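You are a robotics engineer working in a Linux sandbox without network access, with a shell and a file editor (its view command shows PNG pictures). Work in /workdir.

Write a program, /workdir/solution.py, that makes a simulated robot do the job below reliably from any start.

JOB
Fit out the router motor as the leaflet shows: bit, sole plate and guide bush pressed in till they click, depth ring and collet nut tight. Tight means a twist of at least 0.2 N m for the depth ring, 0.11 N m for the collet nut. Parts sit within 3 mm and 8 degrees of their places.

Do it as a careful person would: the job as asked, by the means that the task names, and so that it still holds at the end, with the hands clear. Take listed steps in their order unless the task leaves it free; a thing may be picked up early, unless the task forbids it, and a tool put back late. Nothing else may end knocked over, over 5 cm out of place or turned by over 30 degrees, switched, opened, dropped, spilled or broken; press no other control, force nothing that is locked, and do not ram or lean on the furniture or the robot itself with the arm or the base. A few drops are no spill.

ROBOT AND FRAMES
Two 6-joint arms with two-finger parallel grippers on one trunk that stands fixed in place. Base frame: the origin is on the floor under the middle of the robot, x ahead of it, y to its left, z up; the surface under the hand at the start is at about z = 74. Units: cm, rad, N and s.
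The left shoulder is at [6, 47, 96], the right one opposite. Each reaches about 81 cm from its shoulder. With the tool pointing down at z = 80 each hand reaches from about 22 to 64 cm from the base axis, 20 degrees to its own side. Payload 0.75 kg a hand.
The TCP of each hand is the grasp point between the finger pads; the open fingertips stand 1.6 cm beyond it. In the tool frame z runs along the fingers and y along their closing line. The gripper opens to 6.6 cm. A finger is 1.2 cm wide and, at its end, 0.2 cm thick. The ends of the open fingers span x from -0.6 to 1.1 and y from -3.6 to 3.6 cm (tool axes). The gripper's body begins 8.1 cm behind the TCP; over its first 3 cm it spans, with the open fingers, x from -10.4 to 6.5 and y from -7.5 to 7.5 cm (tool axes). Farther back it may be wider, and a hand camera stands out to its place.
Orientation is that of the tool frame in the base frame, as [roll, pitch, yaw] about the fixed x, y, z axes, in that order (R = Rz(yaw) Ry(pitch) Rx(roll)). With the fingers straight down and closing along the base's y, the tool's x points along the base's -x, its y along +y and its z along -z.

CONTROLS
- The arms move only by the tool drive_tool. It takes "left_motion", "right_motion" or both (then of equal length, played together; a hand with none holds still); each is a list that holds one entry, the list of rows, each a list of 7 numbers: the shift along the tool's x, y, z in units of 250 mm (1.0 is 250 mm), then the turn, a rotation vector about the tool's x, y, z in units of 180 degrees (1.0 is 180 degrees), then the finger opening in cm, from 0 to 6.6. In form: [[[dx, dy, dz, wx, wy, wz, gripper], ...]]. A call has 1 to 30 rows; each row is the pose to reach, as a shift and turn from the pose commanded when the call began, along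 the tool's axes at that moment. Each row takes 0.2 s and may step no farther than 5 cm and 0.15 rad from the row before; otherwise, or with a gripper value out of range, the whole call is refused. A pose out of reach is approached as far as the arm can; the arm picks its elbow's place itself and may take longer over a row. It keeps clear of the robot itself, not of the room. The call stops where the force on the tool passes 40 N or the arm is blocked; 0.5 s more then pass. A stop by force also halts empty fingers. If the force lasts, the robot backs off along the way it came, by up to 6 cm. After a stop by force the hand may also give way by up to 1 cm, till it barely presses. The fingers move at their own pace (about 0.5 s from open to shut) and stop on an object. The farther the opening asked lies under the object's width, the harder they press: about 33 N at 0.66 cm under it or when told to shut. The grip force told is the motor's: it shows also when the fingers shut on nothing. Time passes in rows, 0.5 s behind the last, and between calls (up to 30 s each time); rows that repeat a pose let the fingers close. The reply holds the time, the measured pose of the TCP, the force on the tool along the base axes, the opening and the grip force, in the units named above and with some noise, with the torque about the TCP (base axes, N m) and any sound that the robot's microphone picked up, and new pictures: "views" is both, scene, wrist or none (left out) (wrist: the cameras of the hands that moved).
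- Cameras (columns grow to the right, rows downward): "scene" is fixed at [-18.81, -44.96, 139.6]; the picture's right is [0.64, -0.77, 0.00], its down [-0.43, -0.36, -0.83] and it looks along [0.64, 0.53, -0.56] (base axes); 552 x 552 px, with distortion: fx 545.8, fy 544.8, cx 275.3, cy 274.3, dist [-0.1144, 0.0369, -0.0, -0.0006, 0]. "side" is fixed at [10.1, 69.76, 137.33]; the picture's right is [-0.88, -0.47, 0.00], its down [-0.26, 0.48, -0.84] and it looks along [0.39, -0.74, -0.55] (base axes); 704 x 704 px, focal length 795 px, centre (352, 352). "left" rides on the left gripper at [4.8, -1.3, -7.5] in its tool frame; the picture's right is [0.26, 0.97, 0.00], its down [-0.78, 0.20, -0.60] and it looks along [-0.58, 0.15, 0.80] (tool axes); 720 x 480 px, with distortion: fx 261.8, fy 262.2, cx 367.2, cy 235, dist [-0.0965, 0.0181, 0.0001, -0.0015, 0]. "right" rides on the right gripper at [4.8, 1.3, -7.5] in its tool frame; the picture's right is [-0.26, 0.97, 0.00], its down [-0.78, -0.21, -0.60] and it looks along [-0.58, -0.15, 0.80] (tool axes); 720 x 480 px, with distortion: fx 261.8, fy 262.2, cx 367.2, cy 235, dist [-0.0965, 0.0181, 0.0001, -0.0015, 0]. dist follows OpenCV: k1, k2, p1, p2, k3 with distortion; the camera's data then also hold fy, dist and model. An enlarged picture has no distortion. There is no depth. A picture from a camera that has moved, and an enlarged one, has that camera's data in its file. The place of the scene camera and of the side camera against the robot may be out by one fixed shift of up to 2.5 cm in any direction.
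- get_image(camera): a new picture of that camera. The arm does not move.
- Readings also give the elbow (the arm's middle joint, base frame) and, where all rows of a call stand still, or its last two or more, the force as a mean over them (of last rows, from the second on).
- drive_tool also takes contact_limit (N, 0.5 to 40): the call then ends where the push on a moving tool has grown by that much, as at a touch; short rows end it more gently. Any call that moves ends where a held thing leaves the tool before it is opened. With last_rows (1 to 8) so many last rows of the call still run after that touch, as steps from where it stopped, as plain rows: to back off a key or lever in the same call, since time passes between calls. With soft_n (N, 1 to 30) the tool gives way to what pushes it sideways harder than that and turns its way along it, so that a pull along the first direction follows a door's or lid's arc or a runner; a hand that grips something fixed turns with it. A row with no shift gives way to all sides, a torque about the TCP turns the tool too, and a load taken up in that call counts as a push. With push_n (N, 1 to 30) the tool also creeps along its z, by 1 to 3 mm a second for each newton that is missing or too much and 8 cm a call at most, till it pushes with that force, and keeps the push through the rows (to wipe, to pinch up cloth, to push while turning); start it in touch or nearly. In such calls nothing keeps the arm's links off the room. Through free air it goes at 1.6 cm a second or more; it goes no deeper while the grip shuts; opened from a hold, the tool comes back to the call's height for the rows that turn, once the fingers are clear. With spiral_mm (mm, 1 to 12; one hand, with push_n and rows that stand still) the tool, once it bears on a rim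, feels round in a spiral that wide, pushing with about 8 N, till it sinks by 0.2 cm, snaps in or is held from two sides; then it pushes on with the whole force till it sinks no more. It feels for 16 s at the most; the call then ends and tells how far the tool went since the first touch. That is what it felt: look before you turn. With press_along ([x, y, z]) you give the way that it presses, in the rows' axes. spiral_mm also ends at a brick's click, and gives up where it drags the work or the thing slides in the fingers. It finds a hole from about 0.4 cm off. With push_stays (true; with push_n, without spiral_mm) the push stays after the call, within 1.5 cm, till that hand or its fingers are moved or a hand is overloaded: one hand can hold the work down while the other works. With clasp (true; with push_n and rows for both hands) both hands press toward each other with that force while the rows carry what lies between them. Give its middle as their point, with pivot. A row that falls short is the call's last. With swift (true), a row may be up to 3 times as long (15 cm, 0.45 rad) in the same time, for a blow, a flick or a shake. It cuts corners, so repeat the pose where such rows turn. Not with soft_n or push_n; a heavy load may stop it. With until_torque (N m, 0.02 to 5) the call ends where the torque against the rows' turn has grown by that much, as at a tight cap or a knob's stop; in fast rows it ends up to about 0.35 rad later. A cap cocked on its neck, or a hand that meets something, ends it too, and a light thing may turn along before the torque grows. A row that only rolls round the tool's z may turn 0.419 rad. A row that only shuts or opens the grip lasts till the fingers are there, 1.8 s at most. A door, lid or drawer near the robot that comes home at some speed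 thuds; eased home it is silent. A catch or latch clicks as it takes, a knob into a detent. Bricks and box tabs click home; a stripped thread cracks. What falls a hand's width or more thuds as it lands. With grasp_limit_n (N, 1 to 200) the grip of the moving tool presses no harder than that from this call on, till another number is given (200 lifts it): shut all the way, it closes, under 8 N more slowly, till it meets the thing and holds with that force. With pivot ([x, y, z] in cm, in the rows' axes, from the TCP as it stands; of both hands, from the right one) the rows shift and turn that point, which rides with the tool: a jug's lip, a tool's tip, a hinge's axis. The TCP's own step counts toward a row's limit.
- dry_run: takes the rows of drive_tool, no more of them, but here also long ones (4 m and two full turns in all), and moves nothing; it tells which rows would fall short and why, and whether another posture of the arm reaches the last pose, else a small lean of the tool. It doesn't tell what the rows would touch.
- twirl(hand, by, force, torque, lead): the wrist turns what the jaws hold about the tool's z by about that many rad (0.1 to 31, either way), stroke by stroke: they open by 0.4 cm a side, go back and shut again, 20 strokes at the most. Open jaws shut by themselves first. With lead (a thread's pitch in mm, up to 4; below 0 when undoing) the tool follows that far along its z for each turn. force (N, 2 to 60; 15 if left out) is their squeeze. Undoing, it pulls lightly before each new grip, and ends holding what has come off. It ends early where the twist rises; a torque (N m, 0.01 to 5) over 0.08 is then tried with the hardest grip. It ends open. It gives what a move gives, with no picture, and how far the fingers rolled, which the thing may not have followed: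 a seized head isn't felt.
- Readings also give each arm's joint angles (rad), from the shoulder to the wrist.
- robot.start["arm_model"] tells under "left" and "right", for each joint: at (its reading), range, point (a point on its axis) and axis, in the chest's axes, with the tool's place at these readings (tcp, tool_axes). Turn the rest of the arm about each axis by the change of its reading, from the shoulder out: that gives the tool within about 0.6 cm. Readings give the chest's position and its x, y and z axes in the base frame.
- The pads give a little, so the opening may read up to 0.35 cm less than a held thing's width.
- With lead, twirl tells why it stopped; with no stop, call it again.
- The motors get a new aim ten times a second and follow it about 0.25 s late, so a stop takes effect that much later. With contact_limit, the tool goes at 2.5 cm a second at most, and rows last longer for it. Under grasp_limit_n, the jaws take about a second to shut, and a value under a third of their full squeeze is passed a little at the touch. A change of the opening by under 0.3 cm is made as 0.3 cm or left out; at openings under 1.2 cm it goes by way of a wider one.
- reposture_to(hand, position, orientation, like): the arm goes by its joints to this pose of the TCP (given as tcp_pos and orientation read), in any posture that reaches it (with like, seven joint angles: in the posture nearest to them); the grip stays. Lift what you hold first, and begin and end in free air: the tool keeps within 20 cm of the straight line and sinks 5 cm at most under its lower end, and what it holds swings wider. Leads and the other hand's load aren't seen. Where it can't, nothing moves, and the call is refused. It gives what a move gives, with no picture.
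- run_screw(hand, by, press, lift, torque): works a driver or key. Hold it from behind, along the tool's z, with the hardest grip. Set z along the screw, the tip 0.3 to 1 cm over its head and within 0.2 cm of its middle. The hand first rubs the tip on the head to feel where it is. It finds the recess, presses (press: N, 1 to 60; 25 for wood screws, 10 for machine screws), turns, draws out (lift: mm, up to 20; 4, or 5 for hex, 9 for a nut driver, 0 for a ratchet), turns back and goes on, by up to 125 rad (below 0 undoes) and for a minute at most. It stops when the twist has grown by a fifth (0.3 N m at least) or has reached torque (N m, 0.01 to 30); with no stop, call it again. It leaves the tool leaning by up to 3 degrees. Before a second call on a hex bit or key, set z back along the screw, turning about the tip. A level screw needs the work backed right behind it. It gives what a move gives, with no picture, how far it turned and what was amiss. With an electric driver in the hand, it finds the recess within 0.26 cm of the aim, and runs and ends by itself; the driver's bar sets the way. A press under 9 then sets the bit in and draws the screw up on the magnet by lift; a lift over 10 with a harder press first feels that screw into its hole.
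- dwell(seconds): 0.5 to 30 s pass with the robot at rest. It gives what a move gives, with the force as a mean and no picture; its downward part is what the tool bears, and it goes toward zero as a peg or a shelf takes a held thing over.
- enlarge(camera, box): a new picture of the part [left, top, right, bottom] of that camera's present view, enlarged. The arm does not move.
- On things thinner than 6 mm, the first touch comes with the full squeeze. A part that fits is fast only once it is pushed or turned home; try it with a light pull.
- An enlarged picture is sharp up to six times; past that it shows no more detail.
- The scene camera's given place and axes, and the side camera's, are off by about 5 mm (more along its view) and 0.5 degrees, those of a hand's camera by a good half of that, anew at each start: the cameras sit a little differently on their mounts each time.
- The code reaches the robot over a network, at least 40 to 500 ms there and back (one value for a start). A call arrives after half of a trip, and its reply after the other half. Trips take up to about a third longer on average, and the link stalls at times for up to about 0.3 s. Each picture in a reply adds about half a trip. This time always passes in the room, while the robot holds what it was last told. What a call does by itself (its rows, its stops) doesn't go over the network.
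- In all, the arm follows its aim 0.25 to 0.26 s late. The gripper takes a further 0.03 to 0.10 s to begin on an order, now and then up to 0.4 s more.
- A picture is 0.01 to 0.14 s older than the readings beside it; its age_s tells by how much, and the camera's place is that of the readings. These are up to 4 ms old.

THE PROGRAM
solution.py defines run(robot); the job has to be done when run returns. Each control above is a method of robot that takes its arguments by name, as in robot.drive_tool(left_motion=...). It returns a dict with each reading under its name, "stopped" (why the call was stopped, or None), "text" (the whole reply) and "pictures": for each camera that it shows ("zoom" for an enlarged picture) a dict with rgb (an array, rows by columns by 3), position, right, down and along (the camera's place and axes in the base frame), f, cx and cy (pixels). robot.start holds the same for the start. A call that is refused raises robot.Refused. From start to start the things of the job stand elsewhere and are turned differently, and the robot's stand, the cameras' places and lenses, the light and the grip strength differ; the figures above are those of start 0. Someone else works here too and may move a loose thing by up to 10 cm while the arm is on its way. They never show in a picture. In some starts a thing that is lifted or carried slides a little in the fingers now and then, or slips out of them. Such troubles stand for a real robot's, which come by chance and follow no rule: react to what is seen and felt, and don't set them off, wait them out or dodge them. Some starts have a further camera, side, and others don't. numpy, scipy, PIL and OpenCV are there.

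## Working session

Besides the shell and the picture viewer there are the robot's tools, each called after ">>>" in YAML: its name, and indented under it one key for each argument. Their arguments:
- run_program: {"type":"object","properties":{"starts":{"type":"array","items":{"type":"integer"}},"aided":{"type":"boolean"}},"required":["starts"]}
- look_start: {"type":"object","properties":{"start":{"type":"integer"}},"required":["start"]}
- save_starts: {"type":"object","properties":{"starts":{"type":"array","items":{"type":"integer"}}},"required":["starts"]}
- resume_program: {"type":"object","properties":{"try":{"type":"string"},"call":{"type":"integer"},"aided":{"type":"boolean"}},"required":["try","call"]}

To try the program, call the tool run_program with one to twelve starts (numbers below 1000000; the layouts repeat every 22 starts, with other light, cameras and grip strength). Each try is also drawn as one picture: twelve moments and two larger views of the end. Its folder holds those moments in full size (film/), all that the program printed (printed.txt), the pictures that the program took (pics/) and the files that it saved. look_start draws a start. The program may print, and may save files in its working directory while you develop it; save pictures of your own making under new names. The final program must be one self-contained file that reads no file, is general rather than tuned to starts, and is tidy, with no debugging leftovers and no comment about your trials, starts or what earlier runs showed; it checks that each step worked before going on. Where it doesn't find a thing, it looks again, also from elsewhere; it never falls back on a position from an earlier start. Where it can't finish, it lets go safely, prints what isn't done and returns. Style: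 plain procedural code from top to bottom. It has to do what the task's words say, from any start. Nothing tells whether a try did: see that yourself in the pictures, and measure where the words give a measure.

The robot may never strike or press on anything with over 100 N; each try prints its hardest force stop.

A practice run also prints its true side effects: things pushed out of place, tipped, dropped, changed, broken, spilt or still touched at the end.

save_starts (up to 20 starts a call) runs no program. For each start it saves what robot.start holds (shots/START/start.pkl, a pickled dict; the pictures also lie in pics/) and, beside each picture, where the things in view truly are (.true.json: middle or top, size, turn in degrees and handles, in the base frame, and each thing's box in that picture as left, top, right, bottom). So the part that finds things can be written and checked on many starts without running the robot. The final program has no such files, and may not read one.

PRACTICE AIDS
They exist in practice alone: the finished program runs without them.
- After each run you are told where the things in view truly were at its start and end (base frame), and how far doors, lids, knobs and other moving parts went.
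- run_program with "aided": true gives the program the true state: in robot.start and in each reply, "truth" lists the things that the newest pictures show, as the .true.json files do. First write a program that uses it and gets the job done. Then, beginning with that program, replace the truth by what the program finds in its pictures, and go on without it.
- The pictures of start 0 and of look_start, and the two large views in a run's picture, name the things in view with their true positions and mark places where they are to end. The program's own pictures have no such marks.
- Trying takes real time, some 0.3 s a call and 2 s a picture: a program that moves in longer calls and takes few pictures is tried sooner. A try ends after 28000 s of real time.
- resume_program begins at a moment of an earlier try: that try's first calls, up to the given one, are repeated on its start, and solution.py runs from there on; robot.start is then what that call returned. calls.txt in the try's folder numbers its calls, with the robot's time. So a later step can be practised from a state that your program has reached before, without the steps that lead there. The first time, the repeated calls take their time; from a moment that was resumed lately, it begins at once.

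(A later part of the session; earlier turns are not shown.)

```bash
cd /workdir/dev; cat parts/e_calibrate.py parts/f_survey.py
```

```text
# ---------------------------------------------------------------- calibration

def wake(robot):
    for hand in HANDS:
        picture = robot.start["pictures"][hand]
        matrix = np.array([[picture["f"], 0, picture["cx"]], [0, picture.get("fy", picture["f"]), picture["cy"]], [0, 0, 1]])
        arms[hand] = Record(offset=np.zeros(6), sag=SAG, drag=DRAG, grip=OPEN, load=None, mount_error=np.zeros(6),
                            mount=inv(read_pose(robot.start, hand)) @ camera_pose(picture),
                            lens=(matrix, np.array(picture.get("dist", np.zeros(5)), float)))
    things["trunk"] = np.eye(4)
    note(robot.start)
    for hand in HANDS:
        take_command(robot, hand)


def sight_motor(robot, hand, guess, reach):
    """Looks at the motor near a guessed pose. Returns the view, with what it shows, or None."""
    motor = SHAPES["motor"]
    view = look_at(robot, hand, apply(guess, (0, 0, 7)), 11 + reach / 3)
    middle = frame(apply(guess, motor.middle), view.pose[:3, :3])
    ray = spot(middle) - spot(view.pose)
    options = [frame(farther * ray) @ middle @ turn(Z, roll) @ inv(middle) @ guess
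               for farther in (-0.08, 0, 0.08) for roll in (-0.1, -0.05, 0, 0.05, 0.1)]
    options = sorted((slide(view, motor, pose, reach, [fingers_in(view)]) for pose in options), key=lambda option: -option[1])
    fits = [fit([view], motor, pose, (2, 2, 2, 0.08, 0.08, 0.08), 24, [fingers_in(view)]) for pose, _ in options[:3]]
    pose, found, spread = max(fits, key=lambda result: result[1])
    view.motor, view.spread = inv(view.pose) @ pose, spread
    return view if found > 0.55 else None


def find_motor(robot, hand):
    """Finds the motor by its orange body, from one lookout after another."""
    for y, yaw, tilt in ((16, -30, 35), (24, -50, 40), (10, 0, 25), (20, -20, 50)):
        travel(robot, hand, joints_for(hand, shift(32, y * SIDE[hand], 104) @ leaning(yaw * DEG * SIDE[hand], tilt * DEG)))
        view = take_view(robot, hand, (0, 0, 720, 480))
        orange = cv2.inRange(cv2.cvtColor(view.image.astype(np.uint8), cv2.COLOR_RGB2HSV), (5, 150, 70), (18, 255, 255))
        _, _, stats, centres = cv2.connectedComponentsWithStats(cv2.morphologyEx(orange, cv2.MORPH_OPEN, np.ones((3, 3))))
        for blob in 1 + np.argsort(-stats[1:, cv2.CC_STAT_AREA])[:5]:
            sighting = sight_motor(robot, hand, shift(*on_level(view, centres[blob], 80.5)[:2], 74), 5)
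            if sighting:
                return sighting
    return None


def adjust(sightings):
    """Finds the joint offsets, camera mounts and motor pose that explain all sightings of the motor."""
    pivot = frame(SHAPES["motor"].middle)
    doubts = np.r_[np.tile(np.r_[0.01, 0.01, 0.01, 0.06, 0.02, 0.06, [0.2] * 3, [0.008] * 3], 2), 50, 50, 0.3, 0.05]
    weights = [np.linalg.cholesky(inv(view.spread + np.diag(np.square([0.07] * 3 + [0.003] * 3)))).T for view in sightings]

    def misses(values):
        for hand, own in zip(HANDS, values[:24].reshape(2, 12)):
            arms[hand].q += own[:6] - arms[hand].offset
            arms[hand].offset, arms[hand].mount_error = own[:6].copy(), own[6:].copy()
        fitted["motor"] = shift(*values[24:27] + (48, 0, 74)) @ turn(Z, values[27])
        return np.concatenate([values / doubts] + [weight @ vector_of(inv(fitted["motor"] @ pivot) @ place_view(view).pose @ view.motor @ pivot)
                                                   for view, weight in zip(sightings, weights)])

    misses(least_squares(misses, np.zeros(28), x_scale=doubts, loss="soft_l1", f_scale=2.5).x)


def calibrate(robot):
    """Views the motor from several postures of each arm, to learn where hands and cameras truly are."""
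    sightings = []
    for hand in HANDS:
        park(robot, OTHER[hand])
        first = find_motor(robot, hand)
        if not first:
            return False
        sightings.append(first)
        adjust(sightings)
        for yaw, tilt, roll, away in ((0, 28, 55, 24), (0, 28, -55, 24), (-35, 52, 0, 21), (35, 52, 0, 21), (0, 42, 0, 16), (45, 66, 0, 20)):
            middle = apply(fitted["motor"], (0, 0, 8))
            extra = np.arange(0, 13, 3)
            poses = frame(middle) @ leaning(bearing(hand, middle) + yaw * DEG * SIDE[hand], tilt * DEG) @ turn(Z, roll * DEG) @ shift(z=-away - extra)
            options = joints_for(hand, poses)
            options = options[reachable(options) & (room(hand, options) > 3) & (spot(poses)[:, 2] > 91)]
            if len(options) and travel(robot, hand, options[0]):
                view = sight_motor(robot, hand, fitted["motor"], 4)
                if view:
                    sightings.append(view)
                    adjust(sightings)
    return all(sum(view.hand == hand for view in sightings) >= 3 for hand in HANDS)


# ---------------------------------------------------------------- finding the parts

def tipped(name, axis, degrees):
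    """The pose of a thing that has tipped by an angle and lies on the bench at the origin."""
    pose = turn(axis, degrees * DEG)
    return shift(*-apply(pose, SHAPES[name].middle)[:2], -apply(pose, SHAPES[name].corners)[:, 2].min()) @ pose


CELL = 0.2
MAP_X, MAP_Y = np.arange(18, 92, CELL), np.arange(-52, 56, CELL)
LEVELS = (0.2, 0.6, 1.1, 1.7, 2.4, 3.9, 8.85)
LOOKOUTS = ((30, 20, -10, 0), (30, 20, -10, 28), (48, 26, -90, 25), (48, 28, -90, 0), (48, 42, -80, -8), (40, 40, 0, 15))
ROUND = turn(Z, np.arange(0, 360, 10) * DEG)
TURNED = ("ring", "collet", "nut", "bit", "bush")    # the parts that look the same all round
LAID_OUT = {"block": np.eye(4), "sole": shift(z=1.4), **dict.fromkeys(("base", "ring", "nut", "bush", "collet"), np.eye(4))}
IN_BLOCK = {"bit": shift(z=0.4), "shield": shift(0, -5.1, 0.5) @ turn(Z, np.pi / 2)}
FALLEN = {name: [tipped(name, *tip) for tip in tips] for name, tips in {
    "block": [], "ring": [], "collet": [(Y, 90), (Y, 180)], "nut": [(Y, 90), (Y, 180)], "bit": [(Y, 88.5)],
    "base": [(Y, 90), (Y, -90), (X, 79.5), (X, -79.5)], "shield": [(Y, 90), (X, 90), (X, 0)],
    "sole": [(X, 0), (X, 90), (X, 180)], "bush": [(Y, 123)]}.items()}
STANDING = (0.6, 0.6, 0.1, 0.005, 0.005, 0.15)    # the doubt about the pose of a thing that rests on the bench
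LEANING = (0.6, 0.6, 0.3, 0.1, 0.1, 0.15)         # and of one that may lean on something
SURE, FAINT = 0.72, 0.5                           # the share of its outline by which a thing is known, or known again
bench = Record(clear=None, ends=None, surveys=0)  # clear: for each cell of the map, how far it is from anything but bare bench


def bare_bench(views):
    """For each view of one camera, which pixels show the green bench."""
    hues = [cv2.medianBlur(np.log((view.image[..., 1:2] + 4) / (view.image[..., ::2] + 4))[..., [0, 1, 1]], 5)[..., :2] for view in views]
    samples = np.vstack([hue[::8, ::8].reshape(-1, 2) for hue in hues])
    green = np.median(samples[samples[:, 0] > 0.6 * np.percentile(samples[:, 0], 90)], axis=0)
    masks = []
    for view, hue in zip(views, hues):
        mask = (norm(hue - green, axis=2) < 0.17).astype(np.float32)
        usual = cv2.blur(view.image[..., 1] * mask, (61, 61)) / (cv2.blur(mask, (61, 61)) + 1e-6)
        masks.append(mask * (view.image[..., 1] > 0.68 * usual))
    return masks


def filled(views, masks, height):
    """For each cell of the map, how surely it is filled at this height: no view looks through it to the bench."""
    cells = np.stack(np.meshgrid(MAP_X, MAP_Y, bench_height() + height, indexing="ij"), -1)[:, :, 0]
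    through = seen = 0
    for view, mask in zip(views, masks):
        at = pixels(view, cells).astype(np.float32)
        through = through + cv2.remap(mask, at, None, cv2.INTER_LINEAR)
        seen = seen + cv2.remap(np.ones_like(mask), at, None, cv2.INTER_LINEAR)
    return np.exp(-3 * through / (seen + 0.01))


def cell_at(points):
    rows, columns = np.round((points[..., 0] - MAP_X[0]) / CELL), np.round((points[..., 1] - MAP_Y[0]) / CELL)
    return np.clip(rows, 0, len(MAP_X) - 1).astype(int), np.clip(columns, 0, len(MAP_Y) - 1).astype(int)


def place_leaflet(occupied):
    """Finds the leaflet's stand behind the motor, and the wall behind that, by their footprints."""
    front = np.array([(-9.65, y, 0) for y in np.linspace(-20, 20, 21)])
    ends = np.array([(x, y, 0) for x in np.linspace(-8, 0, 5) for y in (-21, 21)])
    inward = np.vstack([np.tile((1, 0, 0), (len(front), 1)), -np.sign(ends) * (0, 1, 0)])
    x, y, yaw = grid(np.arange(14, 30, 0.7), np.arange(-18, 18, 0.7), np.arange(-12, 13, 2) * DEG)
    poses = fitted["motor"] @ shift(x, y) @ turn(Z, yaw)
    inside, outside = (occupied[cell_at(apply(poses, np.vstack([front, ends]) + step * inward))].mean(1) for step in (0.6, -0.6))
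    things["leaflet"] = poses[np.argmax(inside - outside)]
    things["wall"] = shift(MAP_X[np.flatnonzero(occupied.mean(1) < 0.7).max()], 0, bench_height())


def screens_for(view, name):
    """What may hide the named thing in a view."""
    return [fingers_in(view)] + [(SHAPES[other], pose) for other, pose in {**things, **fitted}.items() if other not in (name, "wall", "trunk")]


def match(views, name, poses, doubt, shape=None, tries=4):
    """Fits a thing from the likeliest of the poses in the views that show it best. Returns the best score and pose."""
    shape, middle = shape or SHAPES[name], apply(poses[0], SHAPES[name].middle)

    def worth(view):
        inside = (abs(pixels(view, middle) - (360, 240)) < (350, 230)).all()
        return inside and len(edges_in_view(view, shape, poses[0], screens_for(view, name))[0])

    views, best = [view for view in sorted(views, key=worth, reverse=True)[:3] if worth(view)], (0.0, poses[0])
    screens = [screens_for(view, name) for view in views]
    slid = [[slide_level(view, shape, pose, hiding) for view, hiding in zip(views, screens)] for pose in poses]
    for index in np.argsort([-sum(score for _, score in starts) for starts in slid])[:tries if views else 0]:
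        fits = [fit([view], shape, start, doubt, 10, hiding) for view, hiding, (start, _) in zip(views, screens, slid[index])]
        pose = max(fits, key=lambda result: result[1])[0]
        resting = settled(shape, pose, poses[index])
        score = np.mean([found for _, found, _ in fits]) - 0.1 * max(abs(apply(pose, shape.middle) - apply(resting, shape.middle))[2] - 0.4, 0)
        if score > best[0]:
            best = score, resting
    return best


def slide_level(view, shape, pose, screens):
    """Like slide, for a thing that keeps its height."""
    slid, score = slide(view, shape, pose, 0.5 + shape.size / 2.5, screens)
    ray = apply(slid, shape.middle) - spot(view.pose)
    return frame(ray * (pose[2, 3] - slid[2, 3]) / ray[2]) @ slid, score


def settled(shape, pose, guess):
    """Brings a fitted pose to the level of the guess, and to its posture unless it clearly leans."""
    change = pose @ inv(guess)
    if lean_of(change) < 0.1:
        pose = frame(apply(pose, shape.middle)) @ turn(Z, yaw_of(change)) @ frame(-apply(guess, shape.middle)) @ guess
    return shift(z=apply(guess, shape.corners)[:, 2].min() - apply(pose, shape.corners)[:, 2].min()) @ pose


def unexplained(fills, level):
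    """A level of the map without the things that are known and without what lies off the bench."""
    known = np.zeros(fills[level].shape, np.uint8)
    for name, pose in {**things, **fitted}.items():
        corners = apply(pose, SHAPES[name].corners)
        if corners[:, 2].min() < bench_height() + level + 0.5 < corners[:, 2].max() + 0.6:
            outline = cv2.convexHull(np.stack(cell_at(corners)[::-1], 1).astype(np.int32))
            cv2.fillConvexPoly(known, outline, 1)
            cv2.polylines(known, [outline], True, 1, 15 if name in ("leaflet", "wall") else 5)
    return fills[level] * (1 - known) * bench.ends


def headed(name, postures):
    """The postures turned to every heading that makes a difference."""
    return np.vstack([ROUND[:1 if name in TURNED and abs(posture[2, 2]) > 0.99 else 36] @ posture for posture in postures])


def likely_places(fills, name, postures, count):
    """Where the map, level by level, looks most like the thing with free space round it. Returns the poses to try at each place."""
    shape, left = SHAPES[name], {level: unexplained(fills, level) for level in LEVELS}
    span = np.arange(-int(shape.size / CELL) - 7, int(shape.size / CELL) + 8) * CELL
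    poses, likeness, places = headed(name, postures), -9, []
    for pose in poses[::2] if len(poses) > 36 else poses[:18]:
        responses = []
        for level in LEVELS:
            cells = np.stack(np.meshgrid(span, span, level, indexing="ij"), -1).reshape(-1, 3)
            away = distances(shape, apply(inv(pose), cells)).reshape(len(span), -1)
            inside, around = away < 0.05, (away > 0.3) & (away < 1.2)
            if inside.any():
                responses.append(cv2.filter2D(left[level], -1, inside / inside.sum() - around / around.sum()))
        likeness = np.maximum(likeness, np.mean(responses, 0))
    for _ in range(count):
        row, column = np.unravel_index(likeness.argmax(), likeness.shape)
        cv2.circle(likeness, (int(column), int(row)), int(shape.size / CELL) + 4, -9, -1)
        places.append(shift(MAP_X[row], MAP_Y[column], bench_height()) @ poses)
    return places


def map_bench(views):
    """Maps the bench from views of both cameras. Returns how surely each cell is filled, level by level."""
    views = sorted(views, key=lambda view: view.hand)
    masks = sum((bare_bench([view for view in views if view.hand == hand]) for hand in HANDS), [])
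    fills = {level: filled(views, masks, level) for level in LEVELS}
    bare = (np.minimum(fills[0.2], fills[1.1]) < 0.6).astype(np.uint8)
    bench.clear = cv2.distanceTransform(bare, cv2.DIST_L2, 3) * CELL
    patch = max(cv2.findContours(bare, cv2.RETR_EXTERNAL, cv2.CHAIN_APPROX_SIMPLE)[0], key=cv2.contourArea)
    bench.ends = cv2.erode(cv2.fillConvexPoly(0 * bare, cv2.convexHull(patch), 1), np.ones((9, 9)))
    place_leaflet(fills[0.2] > 0.7)
    return fills


def viewpoints(hand, point):
    """Joint angles from which the hand's camera sees a point from near by: up to two, from different sides."""
    yaw, tilt, away = grid(bearing(hand, point) + np.arange(-120, 121, 20) * DEG, np.array([0, 15, 30]) * DEG, (16, 19, 23, 28))
    tools = leaning(yaw, tilt)
    sight = (tools @ arms[hand].mount)[:, :3, Z] + (0, 0, -0.4)
    sight *= (away / norm(sight, axis=1))[:, None]
    tools[:, :3, 3] = point - sight - spot(tools @ arms[hand].mount)
    options, chosen = joints_for(hand, tools), []
    hidden_by = room_for(point - np.linspace(2.5 / away, 1, 15).T[..., None] * sight[:, None], 0.0) < 1
    costs = np.where(reachable(options) & (room(hand, options, OPEN, alone=True) > 3), strain(options) + away / 6 + 5 * hidden_by, np.inf)
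    while len(chosen) < 2 and np.isfinite(costs.min()):
        chosen.append(options[costs.argmin()])
        costs[abs(yaw - yaw[costs.argmin()]) < 70 * DEG] = np.inf
    return chosen


def inspect(robot, name, poses):
    """Goes for a close look at a thing that may lie in one of the poses. Returns the score and its pose."""
    middle, views = apply(poses[0], SHAPES[name].middle), []
    for hand in sorted(HANDS, key=lambda hand: norm(middle - shoulder(hand))):
        for q in viewpoints(hand, middle):
            if len(views) < 2 and reach_for(robot, hand, q, OPEN):
                views.append(look_at(robot, hand, middle, SHAPES[name].size + 1.5))
    DEV.log.append(dict(kind='inspect', name=name, poses=poses, views=[v.index for v in views], things=dict(things)))  #DEV
    return recognise(views, name, poses)


def recognise(views, name, poses):
    """The score and pose of a thing in close views, as it rests or, if that fits clearly better, as it leans."""
    shape = SHAPES[name]
    score, pose = match(views, name, poses, STANDING, tries=10)
    if name == "collet":
        ends = np.array([pose, pose @ about(shape.middle, turn(X, np.pi))])
        return match(views, name, np.vstack(ends[:, None] @ ROUND[:6]), STANDING, SLIT_COLLET, 12)
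    leaning_score, leaning_pose = match(views, name, poses, LEANING, tries=10)
    return (leaning_score, leaning_pose) if leaning_score > score + 0.06 else (score, pose)


def survey(robot, wanted, lost=None):
    """Looks the bench over from above and notes where the wanted things are. The lost one may have fallen."""
    views, aside = [], (0, 1, -1)[bench.surveys % 3]
    bench.surveys += 1
    for hand in HANDS[::-1]:
        park(robot, OTHER[hand])
        open_to(robot, hand, OPEN)
        for x, y, yaw, tilt in LOOKOUTS:
            q = joints_for(hand, shift(x + 2 * aside, (y + 4 * aside) * SIDE[hand], 106) @ leaning((yaw + 15 * aside) * DEG * SIDE[hand], tilt * DEG))
            if reachable(q) and travel(robot, hand, q):
                views += [take_view(robot, hand, window) for window in ((0, 0, 360, 240), (360, 0, 720, 240))]
    for name in wanted:
        things.pop(name, None)
    fills = map_bench(views)
    for name in [name for name in LAID_OUT if name in wanted and name != lost]:
        for poses in likely_places(fills, name, [LAID_OUT[name]], 3):
            score, pose = match(views, name, poses, STANDING)
            if score > SURE:
                things[name] = pose
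                break
    for name in sorted(wanted, key=lambda name: (name in IN_BLOCK, name == lost)):
        if name in IN_BLOCK and name != lost and "block" in things:
            things[name] = things["block"] @ IN_BLOCK[name]
        elif name not in things:
            search(robot, name, views, fills)
    if "sole" in things and abs(things["sole"][2, 3] - bench_height() - LAID_OUT["sole"][2, 3]) < 0.1:
        things["rest"] = things["sole"] @ inv(LAID_OUT["sole"])


def search(robot, name, views, fills):
    """Looks closely at the likeliest places of a thing, in whatever way it may lie there, till it is found."""
    places = likely_places(fills, name, ([LAID_OUT[name]] if name in LAID_OUT else []) + FALLEN[name], 5)
    if name in IN_BLOCK and "block" in things:
        places.insert(0, [things["block"] @ IN_BLOCK[name]])
        places += [things["block"] @ shift(0, y, 1.8) @ headed(name, FALLEN[name][:1]) for y in (0, -3, 3, -6, 6)]
    ranks, best = [0.02 * order - match(views, name, poses, STANDING)[0] for order, poses in enumerate(places)], FAINT + 0.05
    for order in np.argsort(ranks)[:4]:
        score, pose = inspect(robot, name, places[order])
        say('inspect', name, order, np.round(ranks, 2), '%.2f' % score, pv(pose))  #DEV
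        if score > best:
            best, things[name] = score, pose
        if score > SURE - 0.08:
            break
```

```bash
cd /workdir/dev; cat parts/g_plan.py; cat hooks.py full.py brief.py t3.py
```

```text
# ---------------------------------------------------------------- choosing grips
# The motor is beyond the reach of an upright hand, so each part is taken with the lean that its seat needs.

def touches(height, tilts, headings=(0,), pasts=(0,), creep=0.0):
    """Tool poses in a part's frame, with the fingertips' lower corner at the height and so far past the middle."""
    heading, past, tilt = grid(headings, pasts, tilts)
    return turn(Z, heading * DEG) @ shift(past + creep * (tilt - 30), 0, height) @ leaning(0, tilt * DEG) @ shift(-0.75, 0, -1.6)


def grips(height, tilts, headings=(0,), pasts=(0,)):
    """Like touches, but with the middle of the pads on the part at every tilt."""
    return touches(height, tilts, headings, pasts, 0.018)


def pinches(heights, past, heading=0, tilts=range(0, 360, 15)):
    """Tool poses from all round a part's axis, with the fingertips' farther corner so far past it."""
    height, tilt = grid(heights, np.array(tilts) * DEG)
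    across = np.sign(np.sin(tilt).round(6)) * (past - 0.6 * abs(np.cos(tilt)))
    return turn(Z, heading * DEG) @ shift(across, 0, height) @ leaning(0, tilt) @ shift(-0.1, 0, -1.6)


TILTS = (10, 20, 30, 35, 40, 45, 50, 55, 60)
# on: what a part sits on; seat: where; alike: the least turn in degrees that leaves it looking the same.
# Heights above the seat: hover, to pass over the rest; entry, where it may first catch; loose, where it is let go.
PARTS = {
    "ring": Record(on="motor", seat=(0, 0, 8.57), alike=10, width=5.9, hover=9.3, entry=5.47, loose=0.65, grips=grips(0.35, TILTS)),
    "collet": Record(on="motor", seat=(0, 0, 14.86), alike=10, width=1.2, hover=3.2, entry=1.79, loose=0.55, grips=grips(1.65, TILTS)),
    "nut": Record(on="motor", seat=(0, 0, 15.63), alike=10, width=2.65, hover=3.2, entry=1.6, loose=0.45, grips=grips(0.7, TILTS)),
    "bit": Record(on="motor", seat=(0, 0, 14.8), alike=10, width=1.0, hover=4.4, entry=2.85, loose=0.6, grips=grips(4.7, TILTS + (65, 70))),
    "base": Record(on="motor", seat=(0, 0, 9.92), alike=360, width=5.85, hover=12.5, entry=4.12, loose=0.15,
                   grips=np.vstack([touches(3.7, range(45, 71, 5), (0, 180), (-4.1,), 0.125), grips(3.3, range(35, 71, 5), (90, -90))])),
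    "shield": Record(on="base", seat=(-2.475, 0, 4.13), alike=180, width=0.3, hover=6.4, entry=4.94, loose=2.3,
                     grips=grips(3.8, TILTS + (65, 70), (90,), (0, -1.3))),
    "sole": Record(on="base", seat=(0, 0, 9.05), alike=180, width=5.82, hover=3.2, entry=0.55, loose=0.2,
                   grips=touches(0.25, TILTS, (90,), (0, -1.5))),
    "bush": Record(on="sole", seat=(0, 0, 0.4), alike=10, width=1.7, hover=3.2, entry=1.82, loose=0.1, grips=grips(0.75, TILTS)),
}
RESCUE = {    # further grips, for a part that has fallen over
    "ring": PARTS["ring"].grips, "collet": pinches((1.3, 2.1), 0.42), "nut": pinches((1.1,), 0.85), "bit": pinches((5,), 0.35),
    "base": PARTS["base"].grips @ turn(Z, np.pi), "shield": np.vstack([pinches((4.1,), 0.12), pinches((3.7,), 0, 90)]),
    "sole": pinches((0.12, 0.65), 0.6, 90), "bush": pinches((1.0,), 0.5, 0, range(-75, 76, 15))}
SCREWED = {    # the thread's pitch, the twist (N m) that shows it has come home, and the grips for turning
    "ring": Record(pitch=0.3, twist=0.5, grips=grips(0.3, range(30, 61, 5), pasts=(0.35,))),
    "nut": Record(pitch=0.125, twist=0.4, grips=grips(0.5, range(30, 61, 5), pasts=(0.35,)))}
PRESSED = {    # the height of the face that is pressed, and the opening of the fingers for it
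    "bit": Record(face=6.4, opening=0.0), "sole": Record(face=0.77, opening=3.6), "bush": Record(face=0.39, opening=2.05)}
AT_BENCH = ((0, 0), (0, 2.5), (0, 6), (3, 0))    # how far up and how far back the tool goes from a grip on the bench


def seat_of(name):
    return fitted[PARTS[name].on] @ frame(PARTS[name].seat)


def upright(pose):
    return lean_of(pose) < 0.5


def grips_for(name, pose):
    return PARTS[name].grips if upright(pose) else np.vstack([PARTS[name].grips, RESCUE[name]])


def width_of(name, holds):
    """How wide the part is between the fingers. Only the shield is taken across either of two sides."""
    return np.where((name == "shield") & (abs(holds[..., Y, Y]) > 0.7), 4.6, PARTS[name].width)


def gape(width):
    return np.minimum(OPEN, width + 1.6)


def effort(hand, tools, ways, openings, name, worth=True):
    """What it costs to work on the named part from each tool pose: strain and nearness. Infinite if it can't be done."""
    costs, good = np.full(tools.shape[:-2], np.inf), worth & (tools[..., 2, Z] < -0.2)
    q = joints_for(hand, np.stack([shift(z=up) @ tools[good] @ shift(z=-back) for up, back in ways], 1))
    good[good] = within = reachable(q).all(1)
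    if good.any():
        openings = np.repeat(np.broadcast_to(openings, good.shape)[good], len(ways))
        gaps = room(hand, q[within].reshape(-1, 6), openings, (name,), alone=True).reshape(-1, len(ways)).min(1)
        costs[good] = strain(q[within]).mean(1) + np.where(gaps > 0.1, 2 * np.maximum(1.2 - gaps, 0) ** 2, np.inf)
    return costs


def best_turns(hand, name, poses, holds, ways, openings):
    """For each pose of a part and each way to hold it: the least effort, and the pose turned about its axis to suit that."""
    turns = ROUND[::PARTS[name].alike // 10]
    tools = poses[..., None, None, :, :] @ turns[:, None] @ holds
    slopes = abs(tools[..., 2, Y])
    costs = effort(hand, tools, ways, openings, name, slopes < slopes.min(-2, keepdims=True) + 0.08)
    return costs.min(-2), poses[..., None, :, :] @ turns[costs.argmin(-2)]


def picking(hand, name, poses, holds):
    return best_turns(hand, name, poses, holds, AT_BENCH, gape(width_of(name, holds)))


def fitting(hand, name, holds):
    part = PARTS[name]
    costs, seats = best_turns(hand, name, seat_of(name), holds, ((part.loose, 0), (part.hover, 0), (part.loose, 3)), width_of(name, holds) + 0.3)
    off_centre = norm((holds @ shift(0.75, 0, 1.6))[:, :2, 3], axis=1)
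    steep = np.maximum(-holds[:, 2, 2] - np.cos(35 * DEG), 0)
    return costs + 0.5 * np.maximum(off_centre - 0.6, 0) + 4 * steep, seats


def free_places(name, posture):
    """Places on the bench with room for the part and the hand, the handiest first."""
    places = shift(*grid(np.arange(30, 60, 2.0), np.arange(-36, 40, 2.0)), bench_height())
    gaps = np.minimum(bench.clear[cell_at(spot(places))], room_for(spot(places)[:, None] + (0, 0, 0.5), 0.0, (name,)))
    gaps -= norm(apply(posture, SHAPES[name].corners)[:, :2], axis=1).max()
    costs = np.where(gaps > 1, np.hypot(places[:, 0, 3] - 42, abs(places[:, 1, 3]) - 18) - 3 * np.minimum(gaps, 4), np.inf)
    chosen = []
    while len(chosen) < 10 and np.isfinite(costs.min()):
        chosen.append(places[costs.argmin()])
        costs[norm(spot(places) - spot(chosen[-1]), axis=1) < 7] = np.inf
    return chosen


def best_place(name, holds):
    """Where to set a part down so that it can be taken anew: upright if that can be done, else on its side.

    Holds gives, for each hand, the ways to hold it and their costs. Returns cost, hand, index of the hold and pose.
    """
    best, least = (np.inf, None, None, None), min(costs.min() for _, costs in holds.values())
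    for posture in [np.eye(4)] * (name != "bit") + [posture for posture in FALLEN[name] if abs(posture[2, 2]) < 0.5]:
        grips = grips_for(name, posture)
        fits = {hand: fitting(hand, name, grips)[0] for hand in HANDS}
        for count, place in enumerate(free_places(name, posture) if np.isfinite(least) and best[0] > least + 12 else ()):
            poses, later = place @ headed(name, [posture]), fits
            if not upright(posture) and name not in IN_BLOCK:
                later = {hand: np.minimum(fits[hand], 4 + picking(hand, name, place @ headed(name, [np.eye(4)]), grips)[0].min(0)) for hand in HANDS}
            onward = np.min([picking(hand, name, poses, grips)[0] + later[hand] for hand in HANDS], (0, 2))
            for hand, (ways, costs) in holds.items():
                efforts, turned = picking(hand, name, poses, ways)
                totals = costs + efforts + np.minimum(onward, 50)[:, None]
                index = np.unravel_index(totals.argmin(), totals.shape)
                if totals[index] < best[0]:
                    best = totals[index], hand, index[1], turned[index]
            if best[0] < least + min(costs.min() for costs in later.values()) + 0.7 + 0.3 * count:
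                break
    return best


def plan(name):
    """Chooses hand and grip for a part. Where no grip serves both bench and motor, also a place to set it down in between."""
    grips = grips_for(name, things[name])
    picks = {hand: picking(hand, name, things[name], grips) for hand in HANDS}
    totals = {hand: picks[hand][0] + fitting(hand, name, grips)[0] for hand in HANDS}
    hand = min(HANDS, key=lambda hand: totals[hand].min())
    cost, hold, place = totals[hand].min(), totals[hand].argmin(), None
    bother = 8 if name in IN_BLOCK else 2
    if cost > bother + 2:
        detour = best_place(name, {hand: (grips, picks[hand][0] + bother) for hand in HANDS})
        if detour[0] < cost:
            cost, hand, hold, place = detour
    return Record(cost=cost, hand=hand, grip=grips[hold], pose=picks[hand][1][hold], place=place) if np.isfinite(cost) else None
import pickle,time,base64,zlib,copy,re,traceback
np.set_printoptions(suppress=True,precision=3,linewidth=220)
DEV=Record(calls=0,views=[],log=[],truth={},t0=time.time(),now=0,save=True,extra={})
class Spy:
    def __init__(s,robot): s.robot=robot; s.start=robot.start; s.Refused=robot.Refused
    def __getattr__(s,k):
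        f=getattr(s.robot,k)
        def g(**kw):
            DEV.calls+=1; r=f(**kw); DEV.now=r.get('time',DEV.now); DEV.last=r
            for t in (r.get('truth') or []): DEV.truth[t['name']]=t
            extra=[l for l in r.get('text','').split('\n') if not re.match(r'(time|left_|right_|chest|stops so far|left joints|right joints)',l)]
            if k!='enlarge' and k!='get_image' and (extra or r.get('stopped')): say('!!',k,extra)
            return r
        return g
LOG=open('log.txt','w')
def say(*a): print('[%d t=%.0f]'%(DEV.calls,DEV.now),*a,file=LOG,flush=True)
def pv(T): v=vector_of(T); return np.r_[v[:3].round(2),np.degrees(v[3:]).round(1)]
_take_view=take_view
def take_view(robot,hand,window):
    v=_take_view(robot,hand,window); v.call=DEV.calls; v.index=len(DEV.views); DEV.views.append(v)
    if len(DEV.views)>12: old=DEV.views[-13]; DEV.views[-13]=pack(old)
    return v
def pack(v):
    if isinstance(v,dict): return v
    d={k:x for k,x in vars(v).items() if k not in('image','slopes','cache')}
    d['png']=cv2.imencode('.jpg',np.clip(v.image+.5,0,255).astype(np.uint8),[cv2.IMWRITE_JPEG_QUALITY,97,cv2.IMWRITE_JPEG_SAMPLING_FACTOR,cv2.IMWRITE_JPEG_SAMPLING_FACTOR_444])[1]; return d
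def checkpoint(tag):
    pickle.dump(dict(arms=arms,things=things,fitted=fitted,clicks=clicks,calls=DEV.calls,clear=None if bench.clear is None else np.minimum(bench.clear*10,255).astype(np.uint8),extra=DEV.extra),open('state_%s.pkl'%tag,'wb')); say('checkpoint',tag)
def restore(robot):
    s=pickle.loads(zlib.decompress(base64.b64decode(STATE))); arms.update(s['arms']); things.update(s['things']); fitted.update(s['fitted']); DEV.calls=s['calls']; bench.clear=None if s['clear'] is None else s['clear']/10; DEV.extra=s['extra']; clicks.extend(s.get('clicks',[]))
    for a in arms.values():
        if not hasattr(a,'sag'): a.sag,a.drag=SAG,DRAG
    things['trunk']=np.eye(4)
    if 'left_tcp_pos' in robot.start: note(robot.start)
def dump():
    pickle.dump(dict(views=[pack(v) for v in DEV.views],log=DEV.log,arms=arms,things=things,fitted=fitted),open('dump.pkl','wb'))
_run=globals().get('run')
def run(robot):
    robot=Spy(robot)
    try:
        if STATE: restore(robot)
        experiment(robot)
    except Exception: traceback.print_exc(file=__import__('sys').stdout)
    finally: dump(); say('end, real %.0f s'%(time.time()-DEV.t0))
_send=send
def send(robot,hand,commands,**o):
    a=arms[hand]; q0=a.q-a.offset; t0=DEV.now
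    r=_send(robot,hand,commands,**o)
    DEV.log.append(dict(kind='send',hand=hand,q0=q0,cmd=joints_for(hand,np.array(commands)),q=a.q-a.offset,force=a.force,torque=a.torque,t0=t0,t=DEV.now,call=DEV.calls,tag=DEV.extra.get('tag'),opening=a.opening))
    return r
def resync(robot,calls):
    DEV.calls=calls; note(robot.dwell(seconds=0.5))
    for h in HANDS: take_command(robot,h)
def twist_about(hand):
    a=arms[hand]; return a.torque[2]+np.cross(spot(tool_at(hand))-spot(fitted['motor']),a.force)[2]/100
def true(robot,name,cam='scene'):
    robot.get_image(camera=cam); t=DEV.truth.get(name); return (t['centre'],t['yaw']) if t else None
def finish(robot,names):
    for name in names:
        ok=fit_part(robot,name); say('FIT',name,ok)
        if not ok: break
    for h in HANDS: park(robot,h)
def experiment(robot): _run(robot)
#!/usr/bin/env python
# brief.py RUN [starts]: the notable lines of each try's log
import sys,glob,re
for d in sorted(glob.glob('/workdir/runs/%s_start*'%sys.argv[1]),key=lambda d:int(d.split('start')[-1])):
    s=d.split('start')[-1]
    if sys.argv[2:] and s not in sys.argv[2:]: continue
    L=open(d+'/log.txt').read().splitlines(); print('==',s,int(s)%22,open(d+'/printed.txt').read().strip()[-300:],L[-1])
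    out=[]; surveys=0
    for l in L:
        n=l.split(' ')[0][1:]; b=l.split('] ',1)[-1]
        if b.startswith('PLAN'): m=re.sub(r"[(),']|tilt ",'',b[5:]); out.append('\n  @%s %s'%(n,m.strip()))
        elif b.startswith('survey'):
            surveys+=1; miss=[k for k in ('block','sole','ring','base','nut','bush','collet') if "'%s'"%k not in b]
            out.append('\n  @%s SURVEY%s'%(n,' missing %s'%miss if surveys==1 and miss else ''))
        elif b.startswith('!!') and 'snap' not in b: out.append('{@%s %s}'%(n,b[3:130]))
        elif b.startswith(('LOST','NO WAY','put down')): out.append('{@%s %s}'%(n,b[:70]))
        elif b.startswith('look') and float(b.split()[1])<.6: out.append('{@%s %s}'%(n,b[:9]))
        elif b.startswith('short') and float(b.split()[1])>.2: out.append('{@%s %s}'%(n,b[:10]))
        elif b.startswith('load'):
            v=[float(x) for x in re.search(r'slip \[(.*?)\]',b).group(1).split()]
            if float(b.split()[1])<.56 or max(map(abs,v[:3]))>.33 or max(map(abs,v[3:]))>2.5: out.append('{@%s load %s slip %s}'%(n,b.split()[1],v))
        elif b.startswith('locate') and float(b.split()[3])<.54: out.append('{@%s %s}'%(n,' '.join(b.split()[:4])))
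        elif b.startswith('pressed'): out.append('p%.0f'%float(re.search(r'\[(.*?)\]',b).group(1).split()[2]))
        elif b.startswith('open '): out.append('%.1f'%max([float(x) for x in b.split(':')[1].split('open')[0].split()] or [-1]))
    txt=' '.join(out)
    print(re.sub(r'\n  @\d+ (\w+) [\d.]+ (\w)\w+ (\d+) (?=\n|$|p\d\d (?:\n|$))',r' \1:\2\3 ',txt))
from off import *
import time
load('010_start7')
J=pickle.load(open('/workdir/tmp/jigs.pkl','rb'))
def setup(s):
    things.clear(); fitted.clear(); things.update(truth(s))
    fitted['motor']=shift(J[s][0]-.3,J[s][1],74)
    things.setdefault('leaflet',fitted['motor']@shift(18,0))
    things['trunk']=np.eye(4); things['wall']=shift(things['leaflet'][0,3]+11,0,74)
    things['rest']=things['sole']@shift(z=-1.4)
    bench.clear=np.minimum(np.maximum(MAP_X-(J[s][0]-22),0),9)[:,None]+0*MAP_Y
def d(p): return '%s%2.0f/%.1f'%(p.hand[0],np.degrees(np.pi-lean_of(p.grip)),p.cost)
if __name__=='__main__':
  for s in (map(int,sys.argv[1:]) if sys.argv[1:] else range(22)):
    setup(s); out=''; t=time.time()
    for name in PARTS:
        p=plan(name); out+=' %s:'%name
        if p and p.place is not None:
            out+=d(p)+'>(%.0f,%.0f,%.0f)>'%(*spot(p.place)[:2],np.degrees(yaw_of(p.place))); things[name]=p.place; p=plan(name)
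        out+=d(p) if p else '------'
        fitted[name]=seat_of(name); del things[name]
    print('%2d'%s,out,'%.0fs'%(time.time()-t),flush=True)
```

```bash
cd /workdir/dev; cat parts/h_handle.py
```

```text
# ---------------------------------------------------------------- picking up and setting down

def holding(hand):
    arm = arms[hand]
    if arm.load and arm.opening < 0.3 * PARTS[arm.load[0]].width:
        say('LOST', arm.load[0], pv(tool_at(hand)))  #DEV
        arm.load = None
    return arm.load is not None


def look_again(robot, hand, name, pose, reach):
    """Finds a part that stands before the hand. Returns the share of its outline that shows, and its pose."""
    shape = SHAPES[name]
    view = look_at(robot, hand, apply(pose, shape.middle), shape.size + reach)
    screens = screens_for(view, name)
    lean = 0.05 if name in IN_BLOCK and upright(pose) else 0.003
    pose, found, _ = fit([view], shape, slide(view, shape, pose, reach, screens)[0], (0.3, 0.3, 0.3, lean, lean, 0.1), 16, screens)
    return found, pose


def fit_load(hand, views, screens):
    """Finds how the held part lies in the fingers now. Returns whether it shows."""
    arm, (name, held) = arms[hand], arms[hand].load
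    shape, tool, pads = SHAPES[name], tool_at(hand), shift(z=1)
    swung = tool @ pads @ turn(Y, np.array([-0.14, 0, 0.14])) @ inv(pads) @ held
    starts = [tool @ held] + [slide(view, shape, pose, 0.8, screens)[0] for view in views for pose in swung]
    fits = [fit(views, shape, start, (0.15, 0.15, 0.15, 0.05, 0.05, 0.05), 24, screens) for start in starts]
    pose, found, _ = max(fits, key=lambda result: result[1] + 0.03 * (result is fits[0]))
    say('load %.2f (%.2f) open %.2f' % (found, fits[0][1], arm.opening), 'slip', pv(inv(tool @ held) @ pose), 'at', pv(inv(seat_of(name)) @ pose) if len(views) > 1 else '', [(round(v.found, 2), v.moved.round(2)) for v in views if len(views) > 1])  #DEV
    DEV.log.append(dict(kind='measure', views=[v.index for v in views], poses=[v.pose for v in views], name=name, pose=pose, fingers=[(a.opening, tool_at(h)) for h, a in arms.items()], fitted=dict(fitted)))  #DEV
    if found > FAINT:
        arm.load = name, inv(tool) @ pose
    return found > FAINT


def look_at_load(robot, hand):
    name, held = arms[hand].load
    view = look_at(robot, hand, apply(tool_at(hand) @ held, SHAPES[name].middle), SHAPES[name].size + 0.8)
    return fit_load(hand, [view], [fingers_in(view)])


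def let_go(robot, hand):
    """Opens the fingers just enough and draws them back."""
    arms[hand].load = None
    set_grip(robot, hand, min(OPEN, arms[hand].opening + 1))
    withdraw(robot, hand)


def pick(robot, name, hand, grip, pose):
    """Takes a part from where it stands and lifts it clear. A part that isn't where it was seen is forgotten."""
    arm, width = arms[hand], width_of(name, grip)
    if not reach_for(robot, hand, joints_for(hand, pose @ grip @ shift(z=-6)), gape(width)):
        return False
    for back, reach in ((3, 1.5), (1.2, 0.4)):
        found, seen = look_again(robot, hand, name, pose, reach)
        say('look %.2f' % found, pv(inv(pose) @ seen))  #DEV
        if found < FAINT:
            break
        pose = seen
        go_straight(robot, hand, pose @ grip @ shift(z=-back), pace=0.5)
    else:
        approach(robot, hand, pose @ grip, (pose @ grip)[:3, Z], 0.2)
        set_grip(robot, hand, 0)
        say('gripped %.2f' % arm.opening, DEV.last[hand + '_grasp_force'], pv(inv(pose @ grip) @ tool_at(hand)))  #DEV
        if 0.3 * width < arm.opening < width + 0.2:
            arm.load = name, inv(tool_at(hand)) @ pose
            go_straight(robot, hand, shift(z=4 if pose[2, 3] < bench_height() + 9 else PARTS[name].hover) @ tool_at(hand), pace=0.4)
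        else:
            set_grip(robot, hand, gape(width))
            withdraw(robot, hand)
    del things[name]
    if holding(hand):
        look_at_load(robot, hand)
    else:
        go_straight(robot, hand, shift(z=10) @ tool_at(hand))
    return holding(hand)


def put_down(robot, hand):
    """Sets the held part on the bench, where it can be taken anew."""
    arm, (name, held) = arms[hand], arms[hand].load
    place = best_place(name, {hand: (inv(held)[None], np.zeros(1))})[3]
    if place is not None:
        say('put down at', pv(place))  #DEV
        if reach_for(robot, hand, joints_for(hand, shift(z=2.5) @ place @ inv(held))) and holding(hand):
            look_at_load(robot, hand)
            go_straight(robot, hand, shift(z=1.2) @ place @ inv(arm.load[1]), pace=0.4)
            approach(robot, hand, shift(z=-0.4) @ place @ inv(arm.load[1]))
            say('down', pv(inv(place) @ tool_at(hand) @ arm.load[1]), arm.force)  #DEV
            things[name] = shift(*(spot(tool_at(hand) @ arm.load[1]) - spot(place))[:2]) @ place
            let_go(robot, hand)


# ---------------------------------------------------------------- lining up

def stack():
    """The motor with all that is fitted on it, as one shape."""
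    edges, solids = [], []
    for name, pose in fitted.items():
        at = inv(fitted["motor"]) @ pose
        edges += [(kind, apply(at, start), *([apply(at, sizes[0])] if kind == "line" else sizes)) for kind, start, *sizes in SHAPES[name].edges]
        solids += [Record(corners=apply(at, solid.corners), planes=solid.planes @ inv(at), bore=solid.bore, radius=solid.radius,
                          centre=apply(at, (*solid.centre, 0))[:2]) for solid in SHAPES[name].solids]
    return shape(edges, solids)


def both_fingers():
    return [(finger_shape(arm.opening), tool_at(hand)) for hand, arm in arms.items()]


def watch_from(hand, point, work):
    """Joint angles from which a hand sees a point square to the other's view, as that one takes the joint angles in work."""
    other = OTHER[hand]
    yaw, tilt, away = grid(np.arange(-150, 151, 10) * DEG, np.array([40, 50, 60]) * DEG, (17, 20, 24, 29))
    tools = leaning(yaw, tilt)
    sights = leaning(yaw, tilt + 12 * DEG)[:, :3, Z]
    eyes = point - away[:, None] * sights
    tools[:, :3, 3] = eyes - spot(tools @ arms[hand].mount)
    options = joints_for(hand, tools)
    good = np.flatnonzero(reachable(options))
    options, eyes, away, yaw = options[good], eyes[good], away[good], yaw[good]
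    points, radii = arm_spheres(hand, options, OPEN)
    gaps = np.min([room(hand, options, OPEN, alone=True)] + [room_between(points, radii, other, q) - 1.5 for q in work], 0)
    centres, sizes = arm_spheres(other, work[0], arms[other].opening)
    rays = eyes[:, None] + np.linspace(0, 0.85, 12)[:, None] * (point - eyes)[:, None]
    clear = (norm(rays[:, :, None] - centres[sizes > 0], axis=-1) - sizes[sizes > 0]).min((1, 2))
    across = point - spot(tool_at(other, work[0]) @ arms[other].mount)
    costs = strain(options) + away / 10 + 4 * np.cos(yaw - np.arctan2(across[1], across[0])) ** 2 + np.maximum(4 - gaps, 0) ** 2 / 4
    costs = np.where(gaps > 1.5, costs + 20 * (clear < 1.5), np.inf)
    return options[costs.argmin()] if np.isfinite(costs.min()) else None


def view_of_stack(robot, hand, point, radius, screens):
    """A view of the work whose pose is set right by the fitted parts that it shows."""
    view, whole = look_at(robot, hand, point, radius), stack()
    start = slide(view, whole, fitted["motor"], 0.35, screens)[0]
    seen, view.found, _ = fit([view], whole, start, (0.15, 0.15, 0.15, 0.006, 0.006, 0.006), 12, screens)
    view.pose = fitted["motor"] @ inv(seen) @ view.pose
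    view.moved = apply(seen @ inv(fitted["motor"]), point) - point
    return view


def measure(robot, hand):
    """Finds the held part against the fitted ones, with both cameras. Returns whether it is still there."""
    if not holding(hand):
        return False
    name, held = arms[hand].load
    shape, pose = SHAPES[name], tool_at(hand) @ held
    point = (apply(pose, shape.middle) + spot(pose)) / 2 - (0, 0, 0.5)
    views = [view_of_stack(robot, viewer, point, max(shape.size + 0.3, 2.6), both_fingers() + [(shape, pose)]) for viewer in HANDS]
    return fit_load(hand, views, both_fingers() + [(stack(), fitted["motor"])])


def locate(robot, hand, name):
    """Looks how high a part on the motor sits. Returns whether it shows, its height, and where the hand sees the motor shifted to."""
    shape, pose = SHAPES[name], fitted.pop(name)
    view = view_of_stack(robot, hand, apply(pose, shape.middle), max(shape.size + 0.8, 3), both_fingers() + [(shape, pose)])
    screens, height = both_fingers() + [(stack(), fitted["motor"])], pose[2, 3] - seat_of(name)[2, 3]
    fits = [fit([view], shape, shift(z=up - height) @ pose, (0.03, 0.03, 0.3, 0.02, 0.02, 0.001), 12, screens)
            for up in np.arange(0, max(height, 0) + 0.4, 0.15)]
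    seen, found, _ = max(fits, key=lambda result: result[1])
    say('locate', name, hand, '%.2f' % found, pv(inv(seat_of(name)) @ seen), round(view.found, 2), view.moved.round(2))  #DEV
    DEV.log.append(dict(kind='measure', views=[view.index], poses=[view.pose], name=name, pose=seen, fingers=[(a.opening, tool_at(h)) for h, a in arms.items()], fitted=dict(fitted)))  #DEV
    rise = (seen[2, 3] - pose[2, 3]) * (found > FAINT)
    fitted[name] = shift(z=rise) @ pose
    return found > FAINT, height + rise, frame(view.moved)


def insert(robot, hand):
    """Carries the held part over its seat, lines it up and lowers it till it may be let go. Returns whether it got there."""
    arm, name = arms[hand], arms[hand].load[0]
    part, (costs, seats) = PARTS[name], fitting(hand, name, inv(arm.load[1])[None])

    def tool_for(height):
        return seats[0] @ shift(z=height) @ inv(arm.load[1])

    def height():
        return (inv(seats[0]) @ tool_at(hand) @ arm.load[1])[2, 3]

    work = joints_for(hand, np.array([tool_for(up) for up in (part.entry, part.hover, part.loose)]))
    post = watch_from(OTHER[hand], spot(seats[0]) + (0, 0, part.entry), work) if np.isfinite(costs[0]) else None
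    say('insert', name, hand, costs, 'heading %.0f' % np.degrees(yaw_of(tool_for(0)) + np.pi), post is not None)  #DEV
    if post is None or not (reach_for(robot, hand, work[1]) and open_to(robot, OTHER[hand], OPEN)
                            and travel(robot, OTHER[hand], post) and measure(robot, hand)):
        return False
    start = part.entry + 1.1
    for _ in range(8):
        go_straight(robot, hand, tool_for(start), pace=0.4)
        if not measure(robot, hand):
            break
        short = approach(robot, hand, tool_for(max(part.loose, start - 1.7)))
        say('short %.2f' % short, (100 * np.array(DEV.extra['trace'])[-10:, :2]).round().T.tolist(), arm.force)  #DEV
        if short < 0.2 and holding(hand) and height() > part.loose + 0.15:
            approach(robot, hand, tool_for(part.loose), step=0.22)
            say('height %.2f' % height(), arm.force)  #DEV
        if not measure(robot, hand):
            break
        if height() < part.loose + 0.2:
            return True
        start = height() + 0.9
    if holding(hand):
        go_straight(robot, hand, tool_for(part.hover), pace=0.4, free=False)
    return False


# ---------------------------------------------------------------- making fast

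def twist_on(hand):
    """The torque with which the hand turns clockwise about the motor's axis."""
    arm = arms[hand]
    return arm.torque[Z] + np.cross(spot(tool_at(hand)) - spot(fitted["motor"]), arm.force)[Z] / 100


def longest_stroke(name):
    """The hand, grip, and first and last heading for the longest easy turn round a part on the motor."""
    headings, best = np.arange(150, -151, -5) * DEG, (-np.inf, None, None, 0, 0)
    for hand, grip in product(HANDS, SCREWED[name].grips):
        costs = effort(hand, seat_of(name) @ turn(Z, headings) @ grip, ((0, 0), (2, 0)), gape(PARTS[name].width), name)
        for first in range(len(headings) - 6):
            for last in range(first + 6, min(first + 25, len(headings))):
                worth = (last - first) / 8 - costs[first:last + 1].max()
                if worth > best[0]:
                    best = worth, hand, grip, headings[first], headings[last]
    return best[1:]


def screw_down(robot, name):
    """Turns a part down its thread, stroke by stroke, till it holds the twist twice running or the fingers skid on it."""
    thread, (hand, grip, first, last) = SCREWED[name], longest_stroke(name)
    height, moved, firm, spare = fitted[name][2, 3] - seat_of(name)[2, 3], np.eye(4), 0, 0

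    def tools(heading, up=0.0):
        return moved @ seat_of(name) @ shift(z=height + up) @ turn(Z, heading) @ grip

    say('stroke', hand, np.degrees([np.pi - lean_of(grip), first, last]))  #DEV
    if hand is None or not (park(robot, OTHER[hand]) and reach_for(robot, hand, joints_for(hand, tools(first, 1.4)), gape(PARTS[name].width))):
        return False
    for _ in range(30):
        shows, height, moved = locate(robot, hand, name)
        approach(robot, hand, tools(first), step=0.25)
        gripped = set_grip(robot, hand, 0) > PARTS[name].width - 0.4
        heading, stuck = first, False
        line = 'open %.2f:' % arms[hand].opening  #DEV
        while gripped and heading > last + 0.01 and not stuck:
            near = height / thread.pitch - (first - heading) / (2 * np.pi) < 0.4
            way = np.linspace(heading, max(last, heading - (0.15 if near else 0.45)), 5)[1:]
            heading, path = way[-1], joints_for(hand, tools(way, (way - first) * thread.pitch / (2 * np.pi)))
            gripped = follow(robot, hand, path, free=False, rest=False) and arms[hand].opening > PARTS[name].width - 0.4
            stuck = twist_on(hand) > thread.twist
            line += ' %.2f' % twist_on(hand)  #DEV
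        say(line, 'open %.2f' % arms[hand].opening)  #DEV
        rest(robot, hand)
        set_grip(robot, hand, gape(PARTS[name].width))
        down = shows and height < 0.06 + 0.2 * thread.pitch
        firm = stuck * (1 + firm * (first - heading < 0.8))
        spare += down * (first - heading)
        if down and (firm >= 2 or spare > 7):
            break
        way = np.r_[heading, np.linspace(heading, first, 16)]
        follow(robot, hand, joints_for(hand, tools(way, np.r_[1.0, np.full(16, 1.4)])))
    go_straight(robot, hand, shift(z=2) @ tool_at(hand), pace=0.4)
    return down and (firm >= 2 or spare > 7)


def press_home(robot, name, heard):
    """Presses a part down with the fingertips till it clicks; heard is the count of clicks before it was put on."""
    press = PRESSED[name]
    holds = touches(press.face, TILTS, range(0, 360, 15))
    costs = np.array([effort(hand, fitted[name] @ holds, ((0, 0), (2.5, 0)), press.opening, name) for hand in HANDS]) + 2 * holds[:, 2, 2]
    hand, hold = HANDS[costs.min(1).argmin()], holds[costs.min(0).argmin()]
    above = joints_for(hand, shift(z=2.5) @ fitted[name] @ hold)
    say('press', name, hand, costs.min(), np.degrees(np.pi - lean_of(hold)), 'clicks', len(clicks) - heard)  #DEV
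    if not (np.isfinite(costs.min()) and reach_for(robot, hand, above, press.opening)):
        return False
    for force in (30, 34, 37, 37, None):
        shows, height, moved = locate(robot, hand, name)
        if force is None or height < 0.28 and len(clicks) > heard:
            break
        approach(robot, hand, moved @ shift(z=-0.15) @ fitted[name] @ hold, step=0.2)
        bear_down(robot, hand, force)
        go_straight(robot, hand, shift(z=2.5) @ fitted[name] @ hold, pace=0.5, free=False)
    return shows and height < (0.28 if len(clicks) > heard else 0.08)


# ---------------------------------------------------------------- the job

def still_loose():
    return [name for name in ("block", *PARTS) if name not in fitted]


def put_on(robot, name):
    """Brings a part from the bench to its place on the motor. Returns whether it sits there."""
    if name not in things:
        survey(robot, still_loose(), name)
        say('survey', {key: pv(pose)[[0, 1, 5]].tolist() for key, pose in things.items()})  #DEV
    job = plan(name) if name in things else None
    say('PLAN', name, job and ("%.1f" % job.cost, job.hand, 'tilt %.0f' % np.degrees(np.pi - lean_of(job.grip)), 'via bench' * (job.place is not None)))  #DEV
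    if not job:
        things.pop(name, None)
    if not job or not pick(robot, name, job.hand, job.grip, job.pose):
        return False
    if job.place is not None or not insert(robot, job.hand):
        if holding(job.hand):
            put_down(robot, job.hand)
        return False
    height = (tool_at(job.hand) @ arms[job.hand].load[1])[2, 3] - seat_of(name)[2, 3]
    fitted[name] = seat_of(name) @ shift(z=height)
    let_go(robot, job.hand)
    for hand in (OTHER[job.hand], job.hand):
        shows, height, _ = locate(robot, hand, name)
        if shows and height < (PARTS[name].loose + 0.3 if name in SCREWED or name in PRESSED else 0.28):
            return True
    things[name] = fitted.pop(name)
    return False


def fit_part(robot, name):
    """Puts a part on and makes it fast. Returns whether that worked."""
    heard = len(clicks)
    if not any(put_on(robot, name) for _ in range(10)):
        return False
    checkpoint(name + '_on')  #DEV
    if name in SCREWED and not screw_down(robot, name) or name in PRESSED and not press_home(robot, name, heard):
        return False
    fitted[name] = seat_of(name)
    checkpoint(name)  #DEV
    return True


def run(robot):
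    wake(robot)
    left = list(PARTS)
    if calibrate(robot):
        say('calibrated', pv(fitted['motor']))  #DEV
        survey(robot, still_loose())
        say('survey', {key: pv(pose)[[0, 1, 5]].tolist() for key, pose in things.items()})  #DEV
        while left and fit_part(robot, left[0]):
            left.pop(0)
    for hand in HANDS:
        if holding(hand):
            put_down(robot, hand)
        park(robot, hand)
    print("Not done: " + ", ".join(left) if left else "The router is fitted out.")
```

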